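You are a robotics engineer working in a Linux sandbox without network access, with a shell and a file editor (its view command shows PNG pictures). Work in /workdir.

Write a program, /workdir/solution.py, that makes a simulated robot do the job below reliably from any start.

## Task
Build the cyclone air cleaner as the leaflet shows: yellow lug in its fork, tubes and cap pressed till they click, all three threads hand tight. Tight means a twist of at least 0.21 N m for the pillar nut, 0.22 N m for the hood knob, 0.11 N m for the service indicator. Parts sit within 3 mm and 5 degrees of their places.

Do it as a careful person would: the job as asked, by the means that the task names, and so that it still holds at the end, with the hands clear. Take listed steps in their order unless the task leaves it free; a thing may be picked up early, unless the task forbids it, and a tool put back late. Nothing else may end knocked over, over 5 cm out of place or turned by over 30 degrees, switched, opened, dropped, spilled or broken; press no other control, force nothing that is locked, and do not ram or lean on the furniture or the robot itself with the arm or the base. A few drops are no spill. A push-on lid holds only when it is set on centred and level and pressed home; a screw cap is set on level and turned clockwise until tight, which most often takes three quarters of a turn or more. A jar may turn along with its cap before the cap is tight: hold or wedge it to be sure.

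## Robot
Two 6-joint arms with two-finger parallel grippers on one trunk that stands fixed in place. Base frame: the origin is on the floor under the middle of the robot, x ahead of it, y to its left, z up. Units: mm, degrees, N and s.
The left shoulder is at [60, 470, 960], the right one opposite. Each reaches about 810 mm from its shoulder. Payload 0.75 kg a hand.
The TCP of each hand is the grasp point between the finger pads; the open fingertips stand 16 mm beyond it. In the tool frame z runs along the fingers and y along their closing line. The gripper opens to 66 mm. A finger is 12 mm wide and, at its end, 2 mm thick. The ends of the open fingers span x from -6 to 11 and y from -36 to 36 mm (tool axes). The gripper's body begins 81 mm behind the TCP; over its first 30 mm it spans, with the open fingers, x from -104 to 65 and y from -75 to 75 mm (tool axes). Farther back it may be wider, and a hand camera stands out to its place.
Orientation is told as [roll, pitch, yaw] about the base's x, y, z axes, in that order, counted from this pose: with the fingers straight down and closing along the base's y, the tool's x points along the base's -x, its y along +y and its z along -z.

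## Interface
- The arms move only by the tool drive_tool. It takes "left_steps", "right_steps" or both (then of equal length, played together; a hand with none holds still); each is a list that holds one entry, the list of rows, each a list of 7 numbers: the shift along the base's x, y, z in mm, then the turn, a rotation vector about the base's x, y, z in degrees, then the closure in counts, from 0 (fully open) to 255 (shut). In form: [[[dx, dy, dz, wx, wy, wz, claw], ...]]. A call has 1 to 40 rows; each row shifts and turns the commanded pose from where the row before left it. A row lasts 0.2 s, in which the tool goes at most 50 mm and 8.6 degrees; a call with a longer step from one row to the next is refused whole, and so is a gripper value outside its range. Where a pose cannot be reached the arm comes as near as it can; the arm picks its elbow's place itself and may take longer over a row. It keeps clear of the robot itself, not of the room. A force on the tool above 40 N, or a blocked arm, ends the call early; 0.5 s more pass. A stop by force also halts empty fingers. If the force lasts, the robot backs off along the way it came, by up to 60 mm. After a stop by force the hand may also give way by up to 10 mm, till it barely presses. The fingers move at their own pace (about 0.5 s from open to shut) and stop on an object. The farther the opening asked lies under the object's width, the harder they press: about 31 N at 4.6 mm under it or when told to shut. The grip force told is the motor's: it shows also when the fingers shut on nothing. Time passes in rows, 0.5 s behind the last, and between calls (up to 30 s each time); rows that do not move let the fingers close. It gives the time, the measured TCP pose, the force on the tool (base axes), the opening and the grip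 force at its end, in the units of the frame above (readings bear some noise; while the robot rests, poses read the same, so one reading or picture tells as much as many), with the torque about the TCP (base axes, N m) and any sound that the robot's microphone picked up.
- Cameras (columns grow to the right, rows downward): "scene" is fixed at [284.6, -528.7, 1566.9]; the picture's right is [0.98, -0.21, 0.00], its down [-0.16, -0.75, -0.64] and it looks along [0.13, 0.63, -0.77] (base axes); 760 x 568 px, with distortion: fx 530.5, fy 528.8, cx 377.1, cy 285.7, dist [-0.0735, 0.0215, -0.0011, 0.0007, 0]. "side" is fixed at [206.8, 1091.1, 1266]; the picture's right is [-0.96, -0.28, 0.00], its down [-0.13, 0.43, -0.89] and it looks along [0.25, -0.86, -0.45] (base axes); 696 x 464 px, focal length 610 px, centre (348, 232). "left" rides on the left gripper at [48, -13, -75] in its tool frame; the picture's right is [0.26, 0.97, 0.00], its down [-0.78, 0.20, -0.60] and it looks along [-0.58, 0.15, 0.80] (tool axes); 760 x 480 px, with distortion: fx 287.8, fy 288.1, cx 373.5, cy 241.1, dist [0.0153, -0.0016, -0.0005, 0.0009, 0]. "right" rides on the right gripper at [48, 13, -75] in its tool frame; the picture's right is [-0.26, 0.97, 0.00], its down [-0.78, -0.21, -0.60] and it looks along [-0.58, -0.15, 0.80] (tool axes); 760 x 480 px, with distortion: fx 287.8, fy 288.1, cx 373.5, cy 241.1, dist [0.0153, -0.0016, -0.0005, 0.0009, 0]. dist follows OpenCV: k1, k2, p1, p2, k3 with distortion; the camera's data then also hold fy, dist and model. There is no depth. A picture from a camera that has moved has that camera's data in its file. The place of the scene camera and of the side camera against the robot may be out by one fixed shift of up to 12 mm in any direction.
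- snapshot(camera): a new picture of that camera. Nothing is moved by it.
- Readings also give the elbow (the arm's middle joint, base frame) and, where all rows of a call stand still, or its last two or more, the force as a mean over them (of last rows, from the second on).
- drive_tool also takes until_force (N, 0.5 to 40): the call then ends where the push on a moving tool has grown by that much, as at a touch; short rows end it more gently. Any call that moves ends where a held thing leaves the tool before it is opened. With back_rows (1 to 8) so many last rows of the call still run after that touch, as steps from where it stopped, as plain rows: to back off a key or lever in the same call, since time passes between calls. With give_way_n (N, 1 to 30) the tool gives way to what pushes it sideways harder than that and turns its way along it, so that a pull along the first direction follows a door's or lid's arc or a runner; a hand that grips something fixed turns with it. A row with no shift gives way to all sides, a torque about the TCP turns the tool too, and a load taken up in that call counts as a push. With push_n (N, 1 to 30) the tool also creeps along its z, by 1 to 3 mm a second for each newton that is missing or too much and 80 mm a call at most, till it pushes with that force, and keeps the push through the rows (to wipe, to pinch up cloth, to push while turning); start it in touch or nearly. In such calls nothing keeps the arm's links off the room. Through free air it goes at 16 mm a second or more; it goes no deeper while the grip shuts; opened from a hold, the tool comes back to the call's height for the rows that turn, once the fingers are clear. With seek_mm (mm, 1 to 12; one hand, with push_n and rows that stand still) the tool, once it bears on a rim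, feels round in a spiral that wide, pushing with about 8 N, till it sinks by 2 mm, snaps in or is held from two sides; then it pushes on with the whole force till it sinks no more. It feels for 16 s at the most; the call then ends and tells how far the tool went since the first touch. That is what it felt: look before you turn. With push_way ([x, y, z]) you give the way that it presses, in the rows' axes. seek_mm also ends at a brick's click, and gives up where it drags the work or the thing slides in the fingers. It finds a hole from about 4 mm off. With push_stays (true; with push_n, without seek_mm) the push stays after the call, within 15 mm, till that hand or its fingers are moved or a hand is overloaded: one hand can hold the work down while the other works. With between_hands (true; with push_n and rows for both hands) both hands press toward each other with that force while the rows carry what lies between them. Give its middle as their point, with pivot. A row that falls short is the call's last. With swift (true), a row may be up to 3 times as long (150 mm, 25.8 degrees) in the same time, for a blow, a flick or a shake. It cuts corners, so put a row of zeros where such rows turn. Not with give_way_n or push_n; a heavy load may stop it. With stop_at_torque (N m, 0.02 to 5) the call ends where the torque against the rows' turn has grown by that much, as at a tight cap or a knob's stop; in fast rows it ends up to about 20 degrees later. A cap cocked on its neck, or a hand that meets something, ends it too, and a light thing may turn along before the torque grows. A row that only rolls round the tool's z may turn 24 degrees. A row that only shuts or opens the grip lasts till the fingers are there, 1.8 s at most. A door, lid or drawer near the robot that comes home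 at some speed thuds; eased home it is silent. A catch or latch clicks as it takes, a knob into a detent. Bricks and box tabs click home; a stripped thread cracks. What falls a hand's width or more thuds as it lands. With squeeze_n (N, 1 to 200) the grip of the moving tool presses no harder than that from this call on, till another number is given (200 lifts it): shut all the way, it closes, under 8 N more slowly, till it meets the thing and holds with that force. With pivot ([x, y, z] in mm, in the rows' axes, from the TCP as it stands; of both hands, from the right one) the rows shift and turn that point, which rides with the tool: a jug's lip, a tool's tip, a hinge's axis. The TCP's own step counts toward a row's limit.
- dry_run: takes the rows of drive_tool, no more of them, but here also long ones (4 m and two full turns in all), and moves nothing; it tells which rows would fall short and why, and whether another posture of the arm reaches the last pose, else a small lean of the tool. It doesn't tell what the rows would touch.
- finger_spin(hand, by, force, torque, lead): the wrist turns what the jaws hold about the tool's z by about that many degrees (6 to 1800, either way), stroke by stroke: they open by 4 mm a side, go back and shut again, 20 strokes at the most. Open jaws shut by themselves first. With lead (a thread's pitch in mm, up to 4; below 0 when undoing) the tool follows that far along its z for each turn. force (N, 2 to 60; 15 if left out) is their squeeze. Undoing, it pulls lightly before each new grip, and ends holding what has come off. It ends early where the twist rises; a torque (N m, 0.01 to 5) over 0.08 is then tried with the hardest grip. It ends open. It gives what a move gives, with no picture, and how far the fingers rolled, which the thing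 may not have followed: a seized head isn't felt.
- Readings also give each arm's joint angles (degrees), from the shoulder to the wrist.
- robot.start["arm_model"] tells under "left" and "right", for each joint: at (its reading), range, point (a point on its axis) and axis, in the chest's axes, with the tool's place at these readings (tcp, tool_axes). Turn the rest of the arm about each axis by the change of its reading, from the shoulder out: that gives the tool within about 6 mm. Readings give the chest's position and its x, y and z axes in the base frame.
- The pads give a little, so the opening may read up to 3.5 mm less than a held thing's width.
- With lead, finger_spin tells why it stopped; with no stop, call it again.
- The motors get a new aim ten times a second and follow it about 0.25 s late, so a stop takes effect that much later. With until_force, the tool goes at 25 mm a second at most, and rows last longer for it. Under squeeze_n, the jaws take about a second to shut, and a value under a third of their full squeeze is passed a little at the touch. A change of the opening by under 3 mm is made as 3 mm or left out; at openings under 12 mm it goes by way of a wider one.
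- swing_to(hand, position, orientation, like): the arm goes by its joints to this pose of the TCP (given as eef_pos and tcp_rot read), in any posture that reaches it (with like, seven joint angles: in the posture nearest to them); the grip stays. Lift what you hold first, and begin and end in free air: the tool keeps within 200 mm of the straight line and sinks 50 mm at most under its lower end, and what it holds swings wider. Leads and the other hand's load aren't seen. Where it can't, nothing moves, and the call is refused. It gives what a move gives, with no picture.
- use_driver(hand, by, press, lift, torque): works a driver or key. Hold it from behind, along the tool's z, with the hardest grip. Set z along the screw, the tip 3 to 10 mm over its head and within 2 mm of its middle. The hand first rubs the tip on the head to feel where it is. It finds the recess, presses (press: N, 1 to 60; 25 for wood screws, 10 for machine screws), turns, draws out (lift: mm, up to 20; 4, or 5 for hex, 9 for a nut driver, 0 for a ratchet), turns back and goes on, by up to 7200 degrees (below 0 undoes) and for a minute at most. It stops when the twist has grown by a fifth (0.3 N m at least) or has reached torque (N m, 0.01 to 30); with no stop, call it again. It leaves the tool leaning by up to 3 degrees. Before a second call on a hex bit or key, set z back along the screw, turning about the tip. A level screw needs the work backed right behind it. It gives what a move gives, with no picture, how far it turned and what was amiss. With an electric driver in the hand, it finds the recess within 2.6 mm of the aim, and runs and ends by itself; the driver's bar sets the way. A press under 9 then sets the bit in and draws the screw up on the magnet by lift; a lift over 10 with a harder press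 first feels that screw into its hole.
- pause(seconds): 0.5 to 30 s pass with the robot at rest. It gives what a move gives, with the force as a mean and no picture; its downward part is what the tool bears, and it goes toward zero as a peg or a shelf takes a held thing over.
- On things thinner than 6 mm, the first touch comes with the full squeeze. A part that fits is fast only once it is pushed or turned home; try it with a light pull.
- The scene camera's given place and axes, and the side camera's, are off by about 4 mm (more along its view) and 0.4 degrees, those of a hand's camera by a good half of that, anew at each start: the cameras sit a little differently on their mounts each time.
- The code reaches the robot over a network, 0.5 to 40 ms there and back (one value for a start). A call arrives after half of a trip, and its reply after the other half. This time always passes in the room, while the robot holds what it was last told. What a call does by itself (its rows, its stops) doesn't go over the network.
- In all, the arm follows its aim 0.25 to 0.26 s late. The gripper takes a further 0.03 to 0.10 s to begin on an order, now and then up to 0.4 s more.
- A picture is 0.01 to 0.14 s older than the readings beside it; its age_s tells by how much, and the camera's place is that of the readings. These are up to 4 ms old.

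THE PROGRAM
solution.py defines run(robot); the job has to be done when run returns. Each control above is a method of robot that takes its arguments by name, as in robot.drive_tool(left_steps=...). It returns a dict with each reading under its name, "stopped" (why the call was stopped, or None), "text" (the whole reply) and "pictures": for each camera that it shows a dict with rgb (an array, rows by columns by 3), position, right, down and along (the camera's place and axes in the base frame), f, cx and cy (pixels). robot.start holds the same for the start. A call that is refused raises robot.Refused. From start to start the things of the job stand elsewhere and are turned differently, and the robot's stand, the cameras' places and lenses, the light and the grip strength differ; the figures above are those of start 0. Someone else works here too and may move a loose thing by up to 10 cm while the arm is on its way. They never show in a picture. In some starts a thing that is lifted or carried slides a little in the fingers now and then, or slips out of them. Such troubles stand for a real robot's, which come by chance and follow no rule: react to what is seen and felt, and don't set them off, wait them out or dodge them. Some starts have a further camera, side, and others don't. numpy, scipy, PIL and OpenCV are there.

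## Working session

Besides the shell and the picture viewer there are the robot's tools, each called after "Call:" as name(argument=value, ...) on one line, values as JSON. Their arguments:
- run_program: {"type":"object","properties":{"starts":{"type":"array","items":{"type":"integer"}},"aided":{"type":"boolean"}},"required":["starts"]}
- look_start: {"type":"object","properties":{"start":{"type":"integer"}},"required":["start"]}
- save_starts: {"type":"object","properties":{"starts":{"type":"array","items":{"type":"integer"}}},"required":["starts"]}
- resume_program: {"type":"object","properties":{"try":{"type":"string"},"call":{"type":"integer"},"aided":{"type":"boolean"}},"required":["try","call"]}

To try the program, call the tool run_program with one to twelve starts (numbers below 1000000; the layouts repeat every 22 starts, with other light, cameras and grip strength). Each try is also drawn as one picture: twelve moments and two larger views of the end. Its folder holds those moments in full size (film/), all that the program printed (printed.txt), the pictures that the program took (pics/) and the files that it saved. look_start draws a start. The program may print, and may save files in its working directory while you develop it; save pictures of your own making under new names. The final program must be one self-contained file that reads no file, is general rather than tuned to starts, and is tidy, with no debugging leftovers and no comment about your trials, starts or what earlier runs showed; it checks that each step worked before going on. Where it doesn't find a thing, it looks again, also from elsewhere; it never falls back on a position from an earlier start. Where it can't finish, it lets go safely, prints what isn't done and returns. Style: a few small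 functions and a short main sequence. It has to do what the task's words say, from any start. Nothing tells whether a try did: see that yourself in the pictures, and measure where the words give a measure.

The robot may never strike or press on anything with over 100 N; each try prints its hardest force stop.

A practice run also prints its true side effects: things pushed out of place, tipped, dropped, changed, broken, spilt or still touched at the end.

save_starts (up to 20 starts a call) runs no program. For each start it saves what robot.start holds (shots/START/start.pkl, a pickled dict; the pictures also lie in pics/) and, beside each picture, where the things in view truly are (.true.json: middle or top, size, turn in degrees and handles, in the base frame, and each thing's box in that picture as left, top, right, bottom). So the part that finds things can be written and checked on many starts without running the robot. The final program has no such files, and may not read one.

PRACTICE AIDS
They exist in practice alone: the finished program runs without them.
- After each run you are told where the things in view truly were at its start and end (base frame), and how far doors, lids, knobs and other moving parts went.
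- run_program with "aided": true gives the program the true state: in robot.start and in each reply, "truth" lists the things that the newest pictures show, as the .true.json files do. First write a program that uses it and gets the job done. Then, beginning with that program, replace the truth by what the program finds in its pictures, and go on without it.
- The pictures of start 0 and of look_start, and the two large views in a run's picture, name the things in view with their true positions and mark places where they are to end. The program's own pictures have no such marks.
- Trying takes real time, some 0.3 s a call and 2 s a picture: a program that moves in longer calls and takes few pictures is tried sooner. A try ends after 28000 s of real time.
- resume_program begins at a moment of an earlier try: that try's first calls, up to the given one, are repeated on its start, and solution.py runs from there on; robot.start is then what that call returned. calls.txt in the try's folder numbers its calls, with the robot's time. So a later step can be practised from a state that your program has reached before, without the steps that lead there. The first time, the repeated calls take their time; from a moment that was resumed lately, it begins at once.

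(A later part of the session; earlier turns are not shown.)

```bash
cd /workdir/dev; cat src/55_find.py src/60_bench.py
```

```text
# ---------------------------------------------------------------- finding parts

CELL, LAYERS = 3, np.array([4, 14, 24, 46, 62, 84])
# The ways in which a part may rest: its tilt and the height of its middle over the bench.
RESTING = {"cap": [(0, 7)], "nut": [(97, 8), (0, 58)], "indicator": [(90, 14), (0, 33), (180, 24)],
           "washer": [(0, 3), (0, 24)], "knob": [(0, 11), (0, 28), (90, 18), (180, 11)],
           "tube": [(90, 13.5), (0, 23), (0, 33), (180, 23)]}


def placed(kind, middle, yaw=0, lean=0):
    part = Part(kind, shift(middle) @ turn("z", yaw) @ turn("y", lean))
    part.pose = part.pose @ shift(0, 0, -part.height / 2)
    return part


def best_views(views, part, others, count=5):
    """The views that show the part largest and least hidden."""
    def worth(view):
        points = part.middle + 0.5 * part.size * grid((-1, 0, 1), (-1, 0, 1), (0.2,))
        far = norm(points - view.eye, axis=1)
        clear = cast(others, view.eye, unit(points - view.eye))[0] > far - 5
        return (view.shows(points) & clear).mean() ** 2 * (view.eye[2] - part.middle[2]) / far.mean() ** 2

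    return sorted(views, key=worth, reverse=True)[:count]


def disc(radius):
    return cv2.getStructuringElement(cv2.MORPH_ELLIPSE, (2 * (radius // CELL) + 1,) * 2)


class Chart:
    """The colours that the views agree on, in level layers over a stretch of the bench."""

    def __init__(self, views, level, low, high):
        self.views, self.level, self.low = views, level, np.array(low)
        self.cells = np.moveaxis(np.mgrid[low[0]:high[0]:CELL, low[1]:high[1]:CELL], 0, -1)
        self.layers = []
        for z in level + LAYERS:
            points = np.dstack([self.cells, np.full(self.cells.shape[:2], z)])
            total, count = 0, 1e-3
            for view in views:
                pixels, drop = view.project(points), view.eye[2] - z
                weight = sample(view.free, pixels) * (drop / norm(points - view.eye, axis=-1)) ** 5 * 300 / drop
                weight = weight[..., None].astype(np.float32)
                total, count = total + weight * view.colours(sample(view.smooth, pixels)), count + weight
            self.layers.append(np.moveaxis(total / count, -1, 0).copy())
        self.bare = cv2.morphologyEx(np.uint8(self.layers[0][GREEN] > 0.5), cv2.MORPH_OPEN, disc(5))
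        self.bench = cv2.fillConvexPoly(0 * self.bare, cv2.convexHull(cv2.findNonZero(self.bare)), 1)

    def clutter(self, known):
        """Cells under large things that are no known parts."""
        covered = self.layers[0][GREEN] < 0.25
        for part in known:
            eyes = np.c_[self.cells.reshape(-1, 2), np.full(covered.size, self.level + 300)]
            covered &= cast([part], eyes, -UP)[1].reshape(covered.shape) == GREEN
        return cv2.morphologyEx(np.uint8(covered), cv2.MORPH_OPEN, disc(48))

    def likeness(self, part):
        """For each cell, how much the chart there looks like this part, which stands over the origin."""
        steps = np.arange(-(part.size // CELL) - 4, part.size // CELL + 5) * CELL
        depth, colour = (v.reshape(len(steps), -1) for v in cast([part], grid(steps, steps, [200]), -UP))
        layer = abs(np.minimum(depth, 200)[..., None] + LAYERS - 195).argmin(-1)
        total, count = 0, 0
        for k, c in {*zip(layer.ravel(), colour.ravel())}:
            inner = (layer == k) & (colour == c)
            if c not in (GREEN, HOLE):
                around = cv2.dilate(np.uint8(inner), np.ones((7, 7))) * (colour == GREEN)
                kernel, share = inner / inner.sum() - 0.6 * around / max(around.sum(), 1), np.sqrt(inner.sum())
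                total, count = total + share * cv2.filter2D(self.layers[k][c], -1, kernel), count + share
        return total / count

    def guesses(self, kind, lean, height, known, count):
        """The likeliest places and turns of a part that rests in one way."""
        yaws = np.arange(0, 360, 15) if lean % 180 or kind in ("rack", "canister", "head") else np.zeros(1)
        maps = np.array([self.likeness(placed(kind, (0, 0, height), yaw, lean)) for yaw in yaws])
        middles = np.dstack([self.cells, np.full(maps.shape[1:], self.level + height)])
        maps *= cv2.dilate(self.bench, disc(6)) * (1 - self.clutter(known) if kind in RESTING else 1)
        for part in known:
            near = norm(middles - part.middle, axis=-1) < part.size
            maps[:, near] *= part.distance(middles[near] + 2 * UP) > -4
        for _ in range(count):
            k, *cell = np.unravel_index(maps.argmax(), maps.shape)
            guess = placed(kind, middles[*cell], yaws[k], lean)
            if maps[k, *cell] < 0.08:
                return
            guess.like = maps[k, *cell]  # DEV
            yield guess
            maps[np.multiply.outer(abs(wrap(yaws - yaws[k])) < 50, norm(middles - guess.middle, axis=-1) < 14)] = 0

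    def find(self, kind, known, count=1):
        """The parts of a kind that fit the pictures best and do not overlap known parts."""
        ways = RESTING.get(kind, [(0, Part(kind, None).height / 2)])
        guesses = [guess for lean, height in ways
                   for guess in self.guesses(kind, lean, height, known, 4 + 4 * count * (lean % 180 > 0))]
        for rack in (part for part in known if part.kind == "rack" and kind in ("tube", "indicator", "nut")):
            guesses += [Part(kind, rack.pose @ shift(x, y, 10)) for x, y in rack.solids[1:9, :2]]
        loose = 25 if kind in RESTING else 1
        spread = (20, 20, 6, loose, loose, 30)
        tried = [fit(guess, best_views(self.views, guess, known), known, spread) for guess in guesses]
        for spare, improve in ((3, True), (0, False)):
            found = []
            for part in sorted(tried, key=lambda part: -part.quality):
                if len(found) < count + spare and part.quality > 0.12 and stands_free(part, known + found, self.level):
                    found.append(part)
            self.rest = [p for p in tried if p not in found and stands_free(p, known + found, self.level)]  # DEV
            if improve:
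                tried = [refit(part, best_views(self.views, part, known), known, spread) for part in found]
        return found


def stands_free(part, others, level):
    """Whether a part can be where it was fitted: on or near the bench, and not inside anything."""
    points = part.outline(part.middle + 500)[0]
    core = np.vstack([points, (points + part.middle) / 2]) if part.kind in ("tube", "knob") else points
    inside = any(norm(part.middle - other.middle) < 10 or (other.distance(core) < -2.5).mean() > 0.08 for other in others)
    return -5 < points[:, 2].min() - level < 34 and not inside


def refit(part, views, others, spread):
    """Fit a part afresh from nearby poses and from those in which it looks much the same, and keep the best."""
    changes = [np.eye(4)]
    if part.kind in ("tube", "knob"):
        changes += [shift(0, 0, part.height + along) @ turn("y", 180) for along in (-3, 3)]
    if part.kind in ("canister", "rack"):
        changes.append(turn("z", 180))
    poses = [part.pose @ change for change in changes]
    if part.kind in RESTING and tilt(part.pose) > 45:
        poses += [moved(part.pose, [0, 0, 0, 0, 0, yaw]) for yaw in (-9, 9)]
    fits = [fit(Part(part.kind, pose), views, others, spread, reaches=(6, 3, 2, 1)) for pose in poses]
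    return max(fits, key=lambda fitted: fitted.quality + 0.02 * fitted.pose[2, 2])


def lug_votes(head, views, others):
    """For each sixth of a turn, how much the views speak for the head's lug being there."""
    spots = apply(head.pose @ turn("z", np.arange(0, 360, 60)), grid((-3, 3), (-74, -78), (17.5,))).reshape(-1, 3)
    votes = 0
    for view in views:
        clear = cast([head, *others], view.eye, unit(spots - view.eye))[0] > norm(spots - view.eye, axis=1) - 2
        yellow = view.colours(sample(view.smooth, view.project(spots)))[:, YELLOW]
        votes = votes + (view.shows(spots) & clear) * (yellow - 0.2)
    return votes.reshape(6, -1).mean(1)


# ---------------------------------------------------------------- the bench: what is where, and how to get around it

# Survey poses: a point, and the tool's lean, roll and sway there.
SURVEY = {
    "left": [(320, 680, 950, 15, -135, -15), (430, 180, 1090, 15, -135, 25), (300, 540, 1070, 0, -95, 15),
             (470, 470, 1050, -20, -70, 5), (230, 600, 1130, -10, -10, -25), (270, 210, 1070, -10, 25, 10),
             (470, 410, 1020, 30, 90, -25), (560, 280, 1040, 10, 100, -20), (250, 310, 1070, 25, 125, -5),
             (530, 590, 1110, 30, 140, 15)],
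    "right": [(460, -410, 1110, -10, 135, 20), (520, -120, 980, 25, 140, -10), (360, -400, 1000, 15, 110, -10),
              (460, -370, 960, 20, 50, 20), (450, -330, 1110, -5, 40, -20), (240, -360, 1130, 0, -10, 5),
              (440, -160, 1070, 10, -65, 25), (270, -210, 1080, 30, -55, -10), (450, -370, 1020, 25, -135, 25),
              (430, -10, 940, 30, -135, -5)]}


def hand_points(gap):
    """Points on the fingers, and points on the gripper's body and wrist, in the tool frame."""
    fingers = []
    for z in (16, 10, 3, -6, -18, -32, -48, -64):
        low, high, inner, outer = (np.interp(-z, -FINGER[:, 0], column) for column in FINGER[:, 1:].T)
        across = np.array([inner, outer]) + gap / 2
        fingers.append(grid(np.linspace(low, high, 3), np.r_[across, -across], [z]))
    body = [grid(np.linspace(-104, 65, 8), np.linspace(-75, 75, 7), [-81]),
            grid(np.linspace(-112, 65, 5), (-75, 0, 75), (-115, -150)), grid((-35, 35), (-35, 35), (-190, -230))]
    return np.vstack(fingers), np.vstack(body)


def strain(arm, poses):
    """Joint angles for tool poses, and how awkward each posture is: infinitely so where it is out of reach."""
    q, possible = inverse(arm.side, poses)
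    cost = (2 * ramp(q[..., 2], 60, 25) ** 2 + (q[..., 3] / 80) ** 2 + 0.3 * (q[..., 5] / 120) ** 2
            + ramp(q[..., 4], 40, 14) + ramp(q[..., 4], 105, 121))
    return q, np.where(possible, cost, np.inf)


class Bench:
    """Both arms and all that they have seen."""

    def __init__(self, robot):
        self.arms = self.left, self.right = Arm(robot, "left"), Arm(robot, "right")
        self.parts, self.fitted = [], []

    def survey(self):
        views = []
        for arm, other in (self.arms, self.arms[::-1]):
            other.swing(other.home)
            for *point, lean, roll, sway in SURVEY[arm.name]:
                arm.swing(inverse(arm.side, outward(arm.side, point, lean, roll, sway))[0])
                views.append(arm.look())
        self.understand(views)

    def understand(self, views):
        pairs, corners = matches(views), ((210, -560), (900, 880))
        self.level = calibrate(self.arms, views, pairs)
        self.chart = Chart(views, self.level, *corners)
        for kind in SHAPES:
            if kind == "cap":
                self.level = sharpen(self.arms, views, pairs, self.parts, self.level)
                self.chart = Chart(views, self.level, *corners)
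            self.parts += self.chart.find(kind, self.parts, 6 if kind == "tube" else 1)
        behind = np.maximum.accumulate(cv2.erode(self.chart.bench, disc(12)), 0)
        depth = CELL * cv2.distanceTransform(self.chart.clutter(self.parts) * behind, cv2.DIST_L2, 3)
        self.skyline = np.where(depth > 0, np.minimum(6 + 2.2 * depth, 290), 0)

    def part(self, kind):
        return next((part for part in self.parts if part.kind == kind), None)

    def others(self, *parts):
        return [part for part in self.parts if part not in parts]

    def room(self, points, *ignored, limit=50):
        """How far points are from the parts, the clutter and the robot's stand, up to a limit."""
        flat = points.reshape(-1, 3)
        skyline = sample(self.skyline, ((flat[:, :2] - self.chart.low) / CELL)[:, ::-1])
        room = np.where(skyline > 0, (flat[:, 2] - self.level - skyline) / 2, limit).clip(max=limit)
        room = np.minimum(room, np.maximum(flat[:, 0] - 205, flat[:, 2] - 840))
        for part in self.others(*ignored):
            near = np.flatnonzero(((flat - part.middle) ** 2).sum(1) < (part.size + limit) ** 2)
            room[near] = np.minimum(room[near], part.distance(flat[near]))
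        return room.reshape(points.shape[:-1])

    def hand_room(self, poses, gap, *ignored):
        """The room that the hand has in each pose, its body being counted as 8 mm larger."""
        fingers, body = (apply(poses, points) for points in hand_points(gap))
        return np.minimum.reduce([self.room(fingers, *ignored).min(-1), 8 * (fingers[..., 2].min(-1) - self.level),
                                  self.room(body, *ignored).min(-1) - 8, body[..., 2].min(-1) - self.level - 4])

    def travel(self, arm, pose):
        """Swing to a pose, by way of higher ones where something is in the way; the other arm goes home first."""
        other = self.right if arm is self.left else self.left
        if abs(other.q - other.home).max() > 10 and not np.allclose(pose, forward(arm.side, arm.home)):
            self.travel(other, forward(other.side, other.home))
        ends, routes = (arm.q, inverse(arm.side, pose)[0]), []
        for rises in sorted(itertools.product((0, 50, 110, 180, 260), repeat=2), key=sum):
            stops = [ends[0], *(arm.raised(q, rise) for q, rise in zip(ends, rises) if rise), ends[1]]
            poses = forward(arm.side, np.vstack([np.linspace(a, b, int(abs(a - b).max() / 4) + 6)
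                                                 for a, b in itertools.pairwise(stops)]))
            room = self.hand_room(poses, arm.gap, arm.held)
            if arm.held:
                load = apply(poses @ arm.grasp, Part(arm.held.kind, np.eye(4)).outline(np.full(3, 500))[0][::3])
                room = np.minimum.reduce([room, self.room(load, arm.held).min(-1), load[..., 2].min(-1) - self.level])
            away = norm(poses[:, None, :3, 3] - poses[[0, -1], :3, 3], axis=-1)
            wanted = np.minimum(room[[0, -1]] - 4 + 0.15 * away, 28).min(1)
            routes.append(((room - wanted).min(), stops))
            if routes[-1][0] > 0:
                break
        spare, stops = max(routes, key=lambda route: route[0])
        if spare < -18:
            raise Trouble("there is no free way for the arm")
        for q in stops[1:]:
            arm.swing(q)

    def viewpoints(self, arm, part, distance):
        """Tool poses that show a part above the fingers from this far, their costs and their sight lines."""
        turns = grid((-20, 0, 20, 40, 55), range(-150, 151, 30), (-25, 0, 25))
        focus = apply(arm.mount, distance * unit(np.array([0, -0.38, 1])))[0]
        poses = outward(arm.side, part.middle, *turns.T) @ shift(-focus)
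        q, cost = strain(arm, poses)
        q, poses, cost = q[cost < 9], poses[cost < 9], cost[cost < 9]
        eyes = (poses @ arm.mount)[:, :3, 3]
        sight = unit(part.middle - eyes)
        top = part.middle + UP * abs(part.pose[2, 2]) * part.height / 2
        hidden = cast(self.others(part), eyes, unit(top - eyes))[0] < norm(top - eyes, axis=1) - 5
        cost += 4 * hidden + 3 * (1 + sight[:, 2]) + abs(q - arm.q).max(1) / 200
        return poses, np.where(self.hand_room(poses, arm.gap) > 18, cost, np.inf), sight

    def look_at(self, part, count, distance, arm=None):
        """Pictures of a part from several sides, by default with the nearer arm."""
        arm = arm or min(self.arms, key=lambda arm: norm(part.middle - shoulder(arm.side)))
        options = [self.viewpoints(arm, part, distance + more) for more in (0, 60, 140)]
        poses, cost, sight = map(np.concatenate, zip(*[(p, c + 1.5 * k, s) for k, (p, c, s) in enumerate(options)]))
        if not np.isfinite(cost).any():
            raise Trouble(f"the {part.kind} is out of the cameras' reach")
        views = []
        for _ in range(count):
            best = cost.argmin()
            self.travel(arm, poses[best])
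            views.append(arm.look())
            cost = cost + 5 * ramp(norm(sight - sight[best], axis=1), 0.8, 0)
        return views
```

```bash
cd /workdir/dev; cat src/70_handle.py dbg.py mk.py e3.py e.py ed.py
```

```text
# ---------------------------------------------------------------- taking and putting down

PAD = np.array([3.6, 0, 11])
# For each part: the height and the width at which it is gripped, and its weight in kg.
HOLDS = {"cap": (7.5, 48.6, 0), "indicator": (30, 26, 0), "safety element": (46, 52, 0.04), "main element": (74, 34, 0.15),
         "washer": (5.5, 30, 0), "nut": (18, 30, 0.1), "head": (72, 26, 0.15), "tube": (34, 27, 0),
         "hood": (27, 36, 0.08), "knob": (11, 36, 0)}


def grips(kind, leans, height=None):
    """Tool poses in a part's frame that pinch it across its axis, leaning off the axis by these angles."""
    around, lean = grid(range(0, 360, 10), leans).T
    tips = 0.5 + 5 * (abs(np.sin(np.radians(lean))) + abs(np.cos(np.radians(lean))))
    return shift(0, 0, np.maximum(height or HOLDS[kind][0], tips)) @ turn("z", around) @ turn("y", lean) @ DOWN @ shift(-PAD)


def grip_width(part, grip):
    return part.height if abs(grip[2, 1]) > 0.7 else HOLDS[part.kind][1]


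def opening(part, grip):
    return min(66, grip_width(part, grip) + 11)


def pose_cost(bench, arm, poses, gap, part, base=0, shortlist=200):
    """How awkward or cramped tool poses are; only the easiest are checked for room."""
    cost = strain(arm, poses)[1] + base
    short = np.argsort(cost)[:min(shortlist, np.isfinite(cost).sum())]
    total = np.full(len(poses), np.inf)
    if len(short):
        room = bench.hand_room(poses[short], gap, part)
        total[short] = np.where(room > 0, cost[short] + 5 * np.exp(-np.abs(room) / 3), np.inf)
    return total


def best_move(bench, arm, part, options, option_cost, goals, goal_cost):
    """The cheapest grip and goal for carrying a part with one arm: cost, arm, grip, goal."""
    gap = opening(part, options[0])
    poses = part.pose @ options
    take_cost = pose_cost(bench, arm, poses, gap, part, option_cost + (poses[:, 2, 1] / 0.25) ** 2, 500)
    best, tried = (np.inf, arm, None, None), []
    for k in np.argsort(take_cost):
        lean = np.round(options[k, 2, :3], 1).tolist()
        if take_cost[k] + np.min(goal_cost) >= best[0] or len(tried) > 14:
            break
        if lean not in tried:
            tried.append(lean)
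            cost = take_cost[k] + pose_cost(bench, arm, goals @ options[k], gap, part, goal_cost)
            if cost.min() < best[0]:
                best = cost.min(), arm, options[k], goals[cost.argmin()]
    return best


def free_spots(bench, part, radius):
    """Places on the bench or the rack where a part can be set down for the left arm, and their costs."""
    inner = cv2.erode(bench.chart.bench, disc(int(20 + radius / 2)), borderValue=0)[::5, ::5] > 0
    spots = np.c_[bench.chart.cells[::5, ::5][inner], np.full(inner.sum(), bench.level)]
    cost = np.zeros(len(spots))
    if bench.part("rack"):
        flat = [(0, 54, 18)] if part.kind == "hood" else [(0, 84, 18), (0, 32, 18)]
        spots, cost = np.vstack([spots, apply(bench.part("rack").pose, flat)]), np.r_[cost, np.ones(len(flat))]
    column = spots[:, None] + np.outer((2, 15, 40), UP)
    room = np.where(cost > 0, bench.room(column, part, bench.part("rack"), limit=130).min(1),
                    bench.room(column, part, limit=130).min(1)) - radius
    far = norm((spots - shoulder(bench.left.side))[:, :2], axis=1)
    keep = (room > 8) & (far < 700)
    return spots[keep], (cost + 2 * ramp(room, 45, 8) + 8 * ramp(far, 510, 700))[keep]


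def take(bench, arm, part, grip):
    """Have a last look at a part from just over it, grip it and lift it."""
    bench.travel(arm, arm.backed_off(part.pose @ grip, 35 + part.radius))
    seen = refit(part, [arm.look()], bench.others(part), (20, 20, 1, 2, 2, 30))
    note('hover', tell(seen), 'moved', seen.middle - part.middle, true(part.kind, part.middle))  # DEV
    part.pose = seen.pose
    pose = part.pose @ grip
    arm.grip(opening(part, grip))
    arm.settle(pose @ shift(0, 0, -26), 2.5)
    arm.settle(pose, 1.3, step=10)
    arm.grip(0)
    if abs(arm.gap - grip_width(part, grip) + 1) > 4:
        raise Trouble(f"the {part.kind} is not between the fingers")
    arm.held, arm.grasp, arm.load = part, inv(arm.pose) @ part.pose, HOLDS[part.kind][2]
    note('grasp off', between(inv(grip), arm.grasp))  # DEV
    arm.glide(forward(arm.side, arm.raised(arm.q, 50)), 15)


def check_hand(bench, arm):
    """See how the part really sits in the fingers."""
    view, part = arm.look(), arm.held
    guess = Part(part.kind, view.tool @ arm.grasp)
    seen = fit(guess, [view], bench.others(part), (4, 2, 3, 2, 10, 2), view.tool[:3, :3], (6, 4, 2, 1, 1))
    note('in hand q %.2f' % seen.quality, between(arm.grasp, inv(view.tool) @ seen.pose), tell(seen), true(part.kind, seen.middle))  # DEV
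    arm.grasp = inv(view.tool) @ seen.pose
    return view


def let_go(bench, arm):
    part = arm.held
    part.pose = arm.pose @ arm.grasp
    arm.grip(opening(part, inv(arm.grasp)))
    arm.held, arm.load = None, 0
    arm.glide(arm.backed_off(arm.pose, 50), 15)
    arm.grip(66)


def bring(bench, arm, goal, above):
    """Carry the held part to just over its goal."""
    over = shift(above * UP) @ goal
    bench.travel(arm, forward(arm.side, arm.raised(inverse(arm.side, over @ inv(arm.grasp))[0], 25)))
    check_hand(bench, arm)
    arm.settle(over @ inv(arm.grasp))


def set_aside(bench, part):
    """Move a part to a free spot in the left arm's reach, and stand it up if that can be done at once."""
    yaws, moves = turn("z", np.arange(0, 360, 15)), []
    upright = tilt(part.pose) < 25
    leans = np.arange(-60, 61, 7.5) if upright else np.arange(-135, 136, 7.5)
    options = grips(part.kind, leans, None if upright else {"nut": 12, "tube": 29, "indicator": 28}.get(part.kind))
    spots, cost = free_spots(bench, part, part.radius)
    for arm in bench.arms:
        moves.append(best_move(bench, arm, part, options, (tilt(options @ DOWN) / 50) ** 2,
                               (shift(spots)[:, None] @ yaws).reshape(-1, 4, 4), np.repeat(cost, len(yaws))))
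    cost, arm, grip, goal = min(moves, key=lambda move: move[0])
    if cost == np.inf:
        raise Trouble(f"there is no way to move the {part.kind}")
    note('ASIDE', tell(part), arm.name, 'cost %.1f lean %.0f' % (cost, tilt(grip @ DOWN)), goal[:3, 3])  # DEV
    take(bench, arm, part, grip)
    bring(bench, arm, goal, 10)
    arm.settle(goal @ inv(arm.grasp), 1.5, 5)
    let_go(bench, arm)


# ---- development aids (not part of the final program)
import pickle, time, traceback
np.set_printoptions(precision=1, suppress=True, linewidth=200)
VIEWS = []; TRUTH = {}
NAMES = {'cleaner canister':'canister','cyclone head':'head','hood knob':'knob','pillar nut':'nut','rain hood':'hood','sealing washer':'washer','service indicator':'indicator','swirl tube':'tube','transit cap':'cap'}
_log = open('trace.txt', 'w', buffering=1)
def note(*a): print(*a, file=_log)
class Spy:
    STD = ('eef_pos','tcp_rot','wrist_force','moment','finger_gap','grasp_force','joint angles','elbow','mean force','z of')
    def __init__(s, robot): s.r = robot; s.start = robot.start; s.Refused = robot.Refused; s.n = CALL0; s.bench = None
    def __getattr__(s, name):
        def call(**k):
            if s.bench and name == 'swing_to' and hasattr(s.bench, 'skyline'): STATES[s.n] = state(s.bench)
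            s.n += 1
            try: r = getattr(s.r, name)(**k)
            except s.Refused as e: note('#%d' % s.n, name, 'REFUSED', e); raise
            if name == 'snapshot':
                s.truth = r.get('truth'); return r
            h = k.get('hand') or ('left' if 'left_steps' in k else 'right' if 'right_steps' in k else None)
            ex = {a: b for a, b in r.items() if b is not None and not a.endswith(s.STD) and a not in ('text','time','pictures','truth','chest position','chest axes')}
            if h or ex:
                h = h or 'left'; o = {a: b for a, b in k.items() if not a.endswith('steps') and a not in ('hand','position','orientation','like')}
                rows = np.array(k.get(h + '_steps', [[[0] * 7]])[0])
                note('   #%d %.0fs %s %s' % (s.n, r['time'], name[:5], h[0]), *([len(rows), rows[:, :3].sum(0)] if name == 'drive_tool' else []), 'p', np.array(r[h + '_eef_pos']), 'F', np.array(r.get(h + '_mean force', r[h + '_wrist_force'])).round(), 'Mz', r[h + '_moment'][2], 'gap', r[h + '_finger_gap'], o or '', ex or '')
            return r
        return call
STATES = {}; CALL0 = 0
def state(b):
    return pickle.dumps(dict(arms=[{k: v for k, v in a.__dict__.items() if k not in ('robot', 'reply', 'held')} | {'held': b.parts.index(a.held) if a.held else None} for a in b.arms],
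        parts=[p.__dict__ for p in b.parts], fitted=[b.parts.index(p) for p in b.fitted], level=b.level))
def restore(b, st, base, live=True):
    st = pickle.loads(st); b.parts = [Part(p['kind'], p['pose']) for p in st['parts']]
    for p, d in zip(b.parts, st['parts']): p.__dict__.update(d)
    b.fitted = [b.parts[i] for i in st['fitted']]; b.level = st['level']
    for a, d in zip(b.arms, st['arms']):
        a.__dict__.update(d); a.held = None if d['held'] is None else b.parts[d['held']]
    b.chart = Chart.__new__(Chart); b.chart.__dict__.update(base['chart']); b.chart.views = []; b.skyline = base['skyline']
_vi = View.__init__
def _view(self, arm, picture):
    _vi(self, arm, picture); self.n = len(VIEWS)
    VIEWS.append(dict(name=arm.name, read=arm.read, gap=arm.gap, error=arm.error, call=arm.robot.n, truth=arm.robot.truth, state=state(arm.robot.bench) if hasattr(arm.robot.bench, 'skyline') else None,
        pic=dict(picture, rgb=cv2.imencode('.jpg', picture['rgb'], [cv2.IMWRITE_JPEG_QUALITY, 97, cv2.IMWRITE_JPEG_SAMPLING_FACTOR, cv2.IMWRITE_JPEG_SAMPLING_FACTOR_444])[1])))
    note('   #%d view %d' % (arm.robot.n, self.n))
View.__init__ = _view
def true(kind, near=None):
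    T = [t for t in VIEWS[-1]['truth'] or [] if NAMES.get(t['name'], t['name']) == kind]
    if T:
        t = min(T, key=lambda t: norm(np.array(t['centre']) - (0 if near is None else near))); return 'TRUE %s %s yaw %s tilt %s' % (kind, t['centre'], t['yaw'], t['tilt']) + ''.join(' %s=%s' % kv for kv in t.items() if kv[0] not in ('name','centre','size','yaw','tilt','foot_top_z','box'))
    return ''
def tell(p): return '%s %s tilt %.1f yaw %.1f q %.2f' % (p.kind, p.middle, tilt(p.pose), bearing(p.pose[:, 0]), p.quality)
def dump(b):
    base = dict(chart={k: v for k, v in b.chart.__dict__.items() if k in ('level', 'low', 'cells', 'bare', 'bench')}, skyline=b.skyline) if hasattr(b, 'skyline') else None
    pickle.dump(dict(views=VIEWS, states=STATES, base=base), open('log.pkl', 'wb'))
RESUME = None
def start(robot):
    global CALL0
    if RESUME:
        import base64, zlib
        CALL0, st, base = pickle.loads(zlib.decompress(base64.b64decode(RESUME)))
    spy = Spy(robot); b = spy.bench = Bench(spy)
    if RESUME: restore(b, st, base)
    else:
        b.survey(); note('level %.1f' % b.level, *[a.error for a in b.arms])
        for p in b.parts: note(tell(p))
    return b
def run(robot):
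    b = start(robot)
    try: main(b)
    except Exception: note(traceback.format_exc()); print(traceback.format_exc()[-600:])
    dump(b)
"""mk.py main.py [run call]: dev build, optionally with the state to resume from"""
import sys,glob,pickle,zlib,base64
src=''.join(open(f).read() for f in sorted(glob.glob('/workdir/dev/src/*.py')))
open('/workdir/dev/lib.py','w').write(src+'\ndef note(*a): print(*a)\ndef tell(p): return "%s %s tilt %.1f q %.2f"%(p.kind,p.middle,tilt(p.pose),p.quality)\ndef true(*a): return ""\n')
s=src+open('/workdir/dev/dbg.py').read()+'\n'+open('/workdir/dev/'+sys.argv[1]).read()
if len(sys.argv)>2:
    L=pickle.load(open(glob.glob(f'/workdir/runs/{sys.argv[2]}*/log.pkl')[0],'rb'));c=max(k for k in L['states'] if k<=int(sys.argv[3]));print('resume at call',c)
    s+='\nRESUME = %r\n'%base64.b64encode(zlib.compress(pickle.dumps((c,L['states'][c],L['base']))))
open('/workdir/solution.py','w').write(s)
def see(b,p,n=2,d=170,arm=None,spread=(20,20,10,10,10,20)):
    V=b.look_at(p,n,d,arm);f=fit(p,V,b.others(p),spread);C=b.part('canister');note('SEE',tell(f),'moved',f.middle-p.middle,'in can',(inv(C.pose)@f.pose)[:3,3],true(p.kind,p.middle),true('canister'));p.pose=f.pose
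def rel(A,goal,t=''): note('  rel',t,between(goal,A.pose@A.grasp),'F',A.force)
def fetch(b,kind,at,leans=(0,),part=None):
    A=b.left;p=part or b.part(kind);C=b.part('canister');o=grips(kind,leans)
    G=shift(apply(C.pose,at)[0])@turn('z',np.arange(0,360,10 if kind!='head' else 400)+bearing(C.pose[:,0]))
    m=best_move(b,A,p,o,(tilt(o@DOWN)/20)**2,G,0)
    if m[0]==np.inf: set_aside(b,p);m=best_move(b,A,p,o,(tilt(o@DOWN)/20)**2,G,0)
    note('FETCH',kind,m[0]);take(b,A,p,m[2]);return m[3]
def push(A,rows=10,**k):
    A.send([A.aim]*rows,**k);A.aim=A.read-A.friction(A.q)[0]
def see(b,p,n=2,d=170,arm=None,spread=(20,20,10,10,10,20)):
    V=b.look_at(p,n,d,arm);f=fit(p,V,b.others(p),spread);C=b.part('canister');note('SEE',tell(f),'moved',f.middle-p.middle,'in can',(inv(C.pose)@f.pose)[:3,3],true(p.kind,p.middle),true('canister'));p.pose=f.pose
def rel(A,goal,t=''): note('  rel',t,between(goal,A.pose@A.grasp),'F',A.force)
def fetch(b,kind,at,leans=(0,),part=None):
    A=b.left;p=part or b.part(kind);C=b.part('canister');o=grips(kind,leans)
    G=shift(apply(C.pose,at)[0])@turn('z',np.arange(0,360,10 if kind!='head' else 400)+bearing(C.pose[:,0]))
    m=best_move(b,A,p,o,(tilt(o@DOWN)/20)**2,G,0)
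    if m[0]==np.inf: set_aside(b,p);m=best_move(b,A,p,o,(tilt(o@DOWN)/20)**2,G,0)
    note('FETCH',kind,m[0]);take(b,A,p,m[2]);return m[3]
def push(A,rows=10,**k):
    A.send([A.aim]*rows,**k);A.aim=A.read-A.friction(A.q)[0]
def main(b):
    A=b.left
    g=fetch(b,'cap',(110.5,0,61));bring(b,A,g,6);rel(A,g)
    for z in(2,-1,-4,-8): A.glide(shift(0,0,z)@g@inv(A.grasp),3);rel(A,g,z)
    push(A,push_n=28,seek_mm=4);rel(A,g,'pushed');A.rest();rel(A,g);let_go(b,A);see(b,b.part('cap'))
    g=fetch(b,'safety element',(0,0,8));bring(b,A,g,108);rel(A,g)
    for z in(80,60): A.settle(shift(0,0,z)@g@inv(A.grasp),step=10);rel(A,g,z)
    for z in(50,44,36,25,15,10,5,0,-4): A.glide(shift(0,0,z)@g@inv(A.grasp),5);rel(A,g,z)
    let_go(b,A);see(b,b.part('safety element'))
    g=fetch(b,'main element',(0,0,8));bring(b,A,g,108);rel(A,g)
    for z in(80,50): A.settle(shift(0,0,z)@g@inv(A.grasp),step=10);rel(A,g,z)
    for z in(42,34,25,15,10,5,0,-4): A.glide(shift(0,0,z)@g@inv(A.grasp),5);rel(A,g,z)
    let_go(b,A);see(b,b.part('main element'),d=220)
    b.travel(A,forward(A.side,A.home))
def sub(f,*prs):
    import glob
    f=(glob.glob('/workdir/dev/src/'+f+'*')+[f])[0];s=open(f).read()
    for a,b in zip(prs[::2],prs[1::2]):
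        if isinstance(a,tuple):
            assert s.count(a[0])==1,(f,a[0],s.count(a[0]));i=s.index(a[0]);j=s.index(a[1],i) if a[1] else len(s);s=s[:i]+b+s[j:]
        else:
            assert s.count(a)==1,(f,a,s.count(a));s=s.replace(a,b)
    open(f,'w').write(s)
```

```bash
cd /workdir/dev; cat src/50_calibrate.py sv.py t_find.py t3.py par.sh; ls ../runs ../start0 ../start0/pics
```

```text
# ---------------------------------------------------------------- self-calibration

def landmarks(view):
    """Sight lines and descriptors of a picture's distinctive spots, and which of them are green like the bench."""
    sift = cv2.SIFT_create(1500, contrastThreshold=0.008, enable_precise_upscale=True)
    grey = cv2.cvtColor(view.rgb, cv2.COLOR_RGB2GRAY)
    spots, codes = sift.detectAndCompute(grey, cv2.erode(view.free, np.ones((35, 35))))
    pixels = cv2.KeyPoint_convert(spots)
    red, green, blue = sample(cv2.blur(view.rgb, (5, 5)), pixels).T
    return view.rays(pixels), np.sqrt(codes / codes.sum(1, keepdims=True)), (green > 1.2 * red) & (green > blue)


def matches(views):
    """Landmarks seen twice: the two views' numbers, the two sight lines, and whether the spot is green."""
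    marks, found = [landmarks(view) for view in views], []
    for i, j in itertools.combinations(range(len(views)), 2):
        (a, codes, green), (b, others, _) = marks[i], marks[j]
        unlike = 1 - codes @ others.T
        partner = unlike.argmin(1)
        best, second = np.partition(unlike, 1, axis=1)[:, :2].T
        normal = np.cross(a @ views[i].pose[:3, :3].T, b[partner] @ views[j].pose[:3, :3].T)
        k = np.flatnonzero((best < 0.64 * second) & (unlike.argmin(0)[partner] == np.arange(len(a)))
                           & (abs(normal @ unit(views[i].eye - views[j].eye)) < 0.2))
        if len(k) >= 15:
            ends = [ray[:, :2] / ray[:, 2:] for ray in (a[k], b[partner[k]])]
            k = k[cv2.findEssentialMat(*ends, np.eye(3), cv2.RANSAC, 0.999, 0.004)[1].ravel() > 0]
        if len(k) >= 12:
            k = k[::len(k) // 100 + 1]
            found.append((np.full(len(k), i), np.full(len(k), j), a[k], b[partner[k]], green[k]))
    return [np.concatenate(column) for column in zip(*found)]


def sight_lines(views, pairs):
    """For each landmark: its slopes by the arms' errors, the pixels by which its sight lines miss, and its height."""
    first, second, *rays, _ = pairs
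    poses, moves = np.array([view.pose[:3] for view in views]), np.array([view.sensitivity() for view in views])
    a, b = (np.einsum("nij,nj->ni", poses[k, :, :3], ray) for k, ray in zip((first, second), rays))
    base, normal = poses[second, :, 3] - poses[first, :, 3], np.cross(a, b)
    across_a, across_b = np.cross(b, base), np.cross(base, a)
    scale = views[0].focal[0] / np.hypot(norm(across_a, axis=1), norm(across_b, axis=1))
    slopes = (np.einsum("ni,nij->nj", np.c_[-normal, np.radians(np.cross(a, across_a))], moves[first])
              + np.einsum("ni,nij->nj", np.c_[normal, np.radians(np.cross(b, across_b))], moves[second]))
    height = poses[first, 2, 3] - a[:, 2] * (across_a * normal).sum(1) / (normal ** 2).sum(1)
    return slopes * scale[:, None], -scale * (normal * base).sum(1), height


def correct(arms, slopes, offsets, weights, soft):
    """One step in the arms' errors and in any further unknowns; returns the step in the latter."""
    spread = np.r_[np.tile([1.5, 0.5, 0.5, 3, 2, 3, 2.5, 2.5, 2.5, 0.3, 0.3, 0.3], 2), np.full(slopes.shape[1] - 24, 10)]
    drift = np.r_[arms[0].error, arms[1].error, 0 * spread[24:]]
    step = solve(slopes, offsets, weights, np.diag(0.3 / spread ** 2), drift, soft)
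    for arm, own in zip(arms, step[:24].reshape(2, 12)):
        arm.error = arm.error + own
    return step[24:]


def calibrate(arms, views, pairs):
    """Find the joint offsets and camera mounts with which all sight lines meet; returns the bench's height."""
    for soft in (12, 6, 3, 1.5, 1, 1):
        slopes, miss, height = sight_lines(views, pairs)
        correct(arms, slopes, miss, 1, soft)
        for view in views:
            view.locate()
    return np.median(height[pairs[-1] & (abs(miss) < 1)])


def sharpen(arms, views, pairs, parts, level):
    """Refine the calibration on the outlines of parts that stand upright on the bench; returns the bench's height."""
    unknowns = np.eye(1 + 3 * len(parts))
    for reach in (5, 3, 2, 1, 1):
        slopes, miss, _ = sight_lines(views, pairs)
        rows = [(np.c_[slopes, np.zeros((len(miss), len(unknowns)))], miss, np.ones(len(miss)))]
        for (k, part), view in itertools.product(enumerate(parts), views):
            part.pose = shift(*part.pose[:2, 3], level) @ turn("z", bearing(part.pose[:, 0]))
            points, normals, offsets, merit, _ = edges(view, part, parts[:k] + parts[k + 1:], reach)
            own = leverage(points, normals, part.middle)[:, [2, 0, 1, 5]] @ unknowns[[0, 3 * k + 1, 3 * k + 2, 3 * k + 3]]
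            rows.append((np.c_[-leverage(points, normals, view.eye) @ view.sensitivity(), own], offsets, merit))
        step = correct(arms, *map(np.concatenate, zip(*rows)), max(1, reach / 2))
        level += step[0]
        for part, (x, y, yaw) in zip(parts, step[1:].reshape(-1, 3)):
            part.pose = moved(part.pose, [x, y, step[0], 0, 0, yaw])
        for view in views:
            view.locate()
    return level
import glob,pickle,cv2,numpy as np,sys
np.set_printoptions(precision=2,suppress=True,linewidth=200)
sys.path.insert(0,'/workdir')
from tr import truth
def raw(i):
    f=[f for n in('008','009','010') for f in glob.glob(f'/workdir/runs/{n}_start{i}/log.pkl')][0]
    L=pickle.load(open(f,'rb'))
    for r in L: r['pic']['rgb']=cv2.imdecode(r['pic']['rgb'],1)
    return L
def sheet(ims,cols,fn='/workdir/v/a.png',s=1):
    ims=[cv2.resize(np.ascontiguousarray(i),None,fx=s,fy=s,interpolation=cv2.INTER_AREA) for i in ims];ims+=[np.zeros_like(ims[0])]*(-len(ims)%cols)
    a=np.vstack([np.hstack(ims[i:i+cols]) for i in range(0,len(ims),cols)])
    cv2.imwrite(fn,a[...,::-1] if a.ndim==3 else a)
def lab(im,t,s=.5): return cv2.putText(np.ascontiguousarray(im),str(t),(3,int(28*s)),0,s,(255,255,0),1+int(s))
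import lib
class FA(lib.Arm):
    def __init__(s,n): s.name=n;s.side=1 if n=='right' else -1;s.error=np.zeros(12);s.gain=np.ones(3)
def views(i,cal=True):
    A={n:FA(n) for n in('left','right')};V=[];lev=None
    if cal:
        c,lev=pickle.load(open(f'/tmp/cal{i}.pkl','rb'))
        for a,e in zip(A.values(),c): a.error=e
    for r in raw(i):
        a=A[r['name']];a.read=r['read'];a.gap=r['gap'];V.append(lib.View(a,r['pic']))
    return list(A.values()),V,lev
def zoom(v,c,half,n=380,draw=None):
    c=np.array(c,float);z=lib.unit(c-v.eye);x=lib.unit(np.cross(z,[0,0,1]));y=np.cross(z,x);d=np.linalg.norm(c-v.eye)
    u=(np.arange(n)-n/2)*2*half/n;P=c+u[None,:,None]*x+u[:,None,None]*y
    im=cv2.remap(v.rgb,v.project(P).astype(np.float32),None,cv2.INTER_CUBIC)
    for pts,col in (draw or []):
        r=pts-v.eye;r=r*(d/(r@z))[:,None]
        for a,b in zip(r@x,r@y): cv2.circle(im,(int((a*n/2/half+n/2)*16),int((b*n/2/half+n/2)*16)),16,col,-1,cv2.LINE_AA,4)
    return im
def vis(part,v,others=()):
    p,t=part.outline(v.eye);d=np.linalg.norm(p-v.eye,axis=1)
    return p[lib.cast([part,*others],v.eye,lib.unit(p-v.eye))[0]>d-1.5]
def old():
    import c0
    A={n:FA(n) for n in('left','right')};V=[]
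    for n,a in A.items(): a.error=np.array(c0.CAL0[n])
    for r in pickle.load(open('/workdir/runs/005_start0/log.pkl','rb')):
        a=A[r['cam']];a.read=r['q'];a.gap=r['state'][r['cam']+'_finger_gap'];V.append(lib.View(a,r['pictures'][r['cam']]))
    return list(A.values()),V
NAMES={'cleaner canister':'canister','cyclone head':'head','hood knob':'knob','pillar nut':'nut','rain hood':'hood','sealing washer':'washer','service indicator':'indicator','swirl tube':'tube','transit cap':'cap'}
def tru(i): return [dict(t,kind=NAMES.get(t['name'],t['name']),c=np.array(t['centre'])) for t in truth(i)]

from lib import Part,shift,turn,fit,norm,tilt,bearing,unit,apply,inv
def mk(kind,c,yaw=0,tl=0):
    p=Part(kind,np.eye(4));p.pose=shift(c)@turn('z',yaw)@turn('y',tl)@shift(0,{'head':5,'canister':3}.get(kind,0),-p.height/2);return p
def show(p,v,others=(),half=None,n=380): return zoom(v,p.middle,half or p.size*1.25,n,[(vis(p,v,others),(255,0,255))])
from sv import *
import time
for i in map(int,sys.argv[1:]):
    A,V,_=views(i,False);T=tru(i);t0=time.time();M=pickle.load(open(f'/tmp/m{i}.pkl','rb'));lev0=lev=lib.calibrate(A,V,M)
    C=lib.Chart(V,lev,(210,-560),(900,880));K=[];o=[]
    for k in lib.SHAPES:
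        if k=='cap': e0=np.r_[A[0].error,A[1].error];lev=lib.sharpen(A,V,M,K,lev);C=lib.Chart(V,lev,(210,-560),(900,880))
        f=C.find(k,K,6 if k=='tube' else 1);K+=f;o.append((k,f,C.rest[0].quality if C.rest else 0))
    mid=lambda p:apply(p.pose,[0,{'head':-5,'canister':-3}.get(p.kind,0),p.height/2])[0]
    P=np.array([mid(p) for p in K[1:]]);Q=np.array([min([t['c'] for t in T if t['kind']==p.kind],key=lambda c:norm(c-p.middle)) for p in K[1:]]);g=norm(P-Q,axis=1)<25
    R=lib.Rotation.align_vectors(P[g]-P[g].mean(0),Q[g]-Q[g].mean(0))[0];E=norm(R.apply(Q-Q[g].mean(0))+P[g].mean(0)-P,axis=1);txt=''
    for k,f,r in o:
        e=[E[K.index(p)-1]*(k!='rack')+sum(abs(lib.wrap(bearing(p.pose[:3,0])-t['yaw']))/2 for t in T if t['kind']==k and k in('head','canister')) for p in f]
        txt+=' %s %d/%d%s'%(k[:3],min([p.quality for p in f]or[0])*100,r*100,' ERR%d'%max(e or[99]) if max(e or[99])>3 else '')
    print(i,'%.0fs lev %.1f %+.1f'%(time.time()-t0,lev,lev-lev0),'rot',R.as_rotvec(degrees=True).round(1),'rms %.1f'%np.sqrt(np.mean(E[g]**2)),txt,flush=True)
    pickle.dump([(p.kind,p.pose,p.quality) for p in K],open(f'/tmp/parts{i}.pkl','wb'));pickle.dump(([a.error for a in A],lev),open(f'/tmp/cal{i}.pkl','wb'))
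from sv import *
ims=[]
for a in sys.argv[1:]:
    i,k=a.split(':');i=int(i);k=[n for n in lib.SHAPES if n.startswith(k)][0]
    A,V,lev=views(i);T=tru(i);K=[Part(*p) for p in pickle.load(open(f'/tmp/parts{i}.pkl','rb'))]
    s=np.median([p.middle-[t for t in T if t['kind']==p.kind][0]['c'] for p in K if p.kind in('hood','cap','washer','safety element')],0)
    F=[p for p in K if p.kind==k];TT=[t for t in T if t['kind']==k]
    p=max(F,key=lambda p:min(norm(p.middle-s-t['c']) for t in TT));t=max(TT,key=lambda t:min(norm(p.middle-s-t['c']) for p in F))
    O=[o for o in K if o is not p];ims.append(lab(show(p,lib.best_views(V,p,O)[0],O,p.size*1.6,250),a+' %.2f z%.0f t%.0f'%(p.quality,p.middle[2]-lev,tilt(p.pose))))
    g=lib.placed(k,t['c']+s);ims+=[zoom(v,g.middle,g.size*1.6,250) for v in lib.best_views(V,g,O)[:2]]
sheet(ims,6)
#!/bin/bash
# par.sh script.py : run over the 22 layouts on two cores
export OMP_NUM_THREADS=1 OPENBLAS_NUM_THREADS=1; cd /workdir/dev
python $1 $(seq 0 10) > /tmp/o1 2>&1 & python $1 $(seq 11 21) > /tmp/o2 2>&1; wait; cat /tmp/o1 /tmp/o2
../runs:
003_start0
004_start0
005_start0
006_start0
006_start1
007_start0
008_start0
009_start1
009_start10
009_start11
009_start2
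009_start3
009_start4
009_start5
009_start6
009_start7
009_start8
009_start9
010_start12
010_start13
010_start14
010_start15
010_start16
010_start17
010_start18
010_start19
010_start20
010_start21
011_start0
012_start0

../start0:
pics

../start0/pics:
000_left.json
000_left.png
000_right.json
000_right.png
000_scene.json
000_scene.png
000_side.json
000_side.png
```

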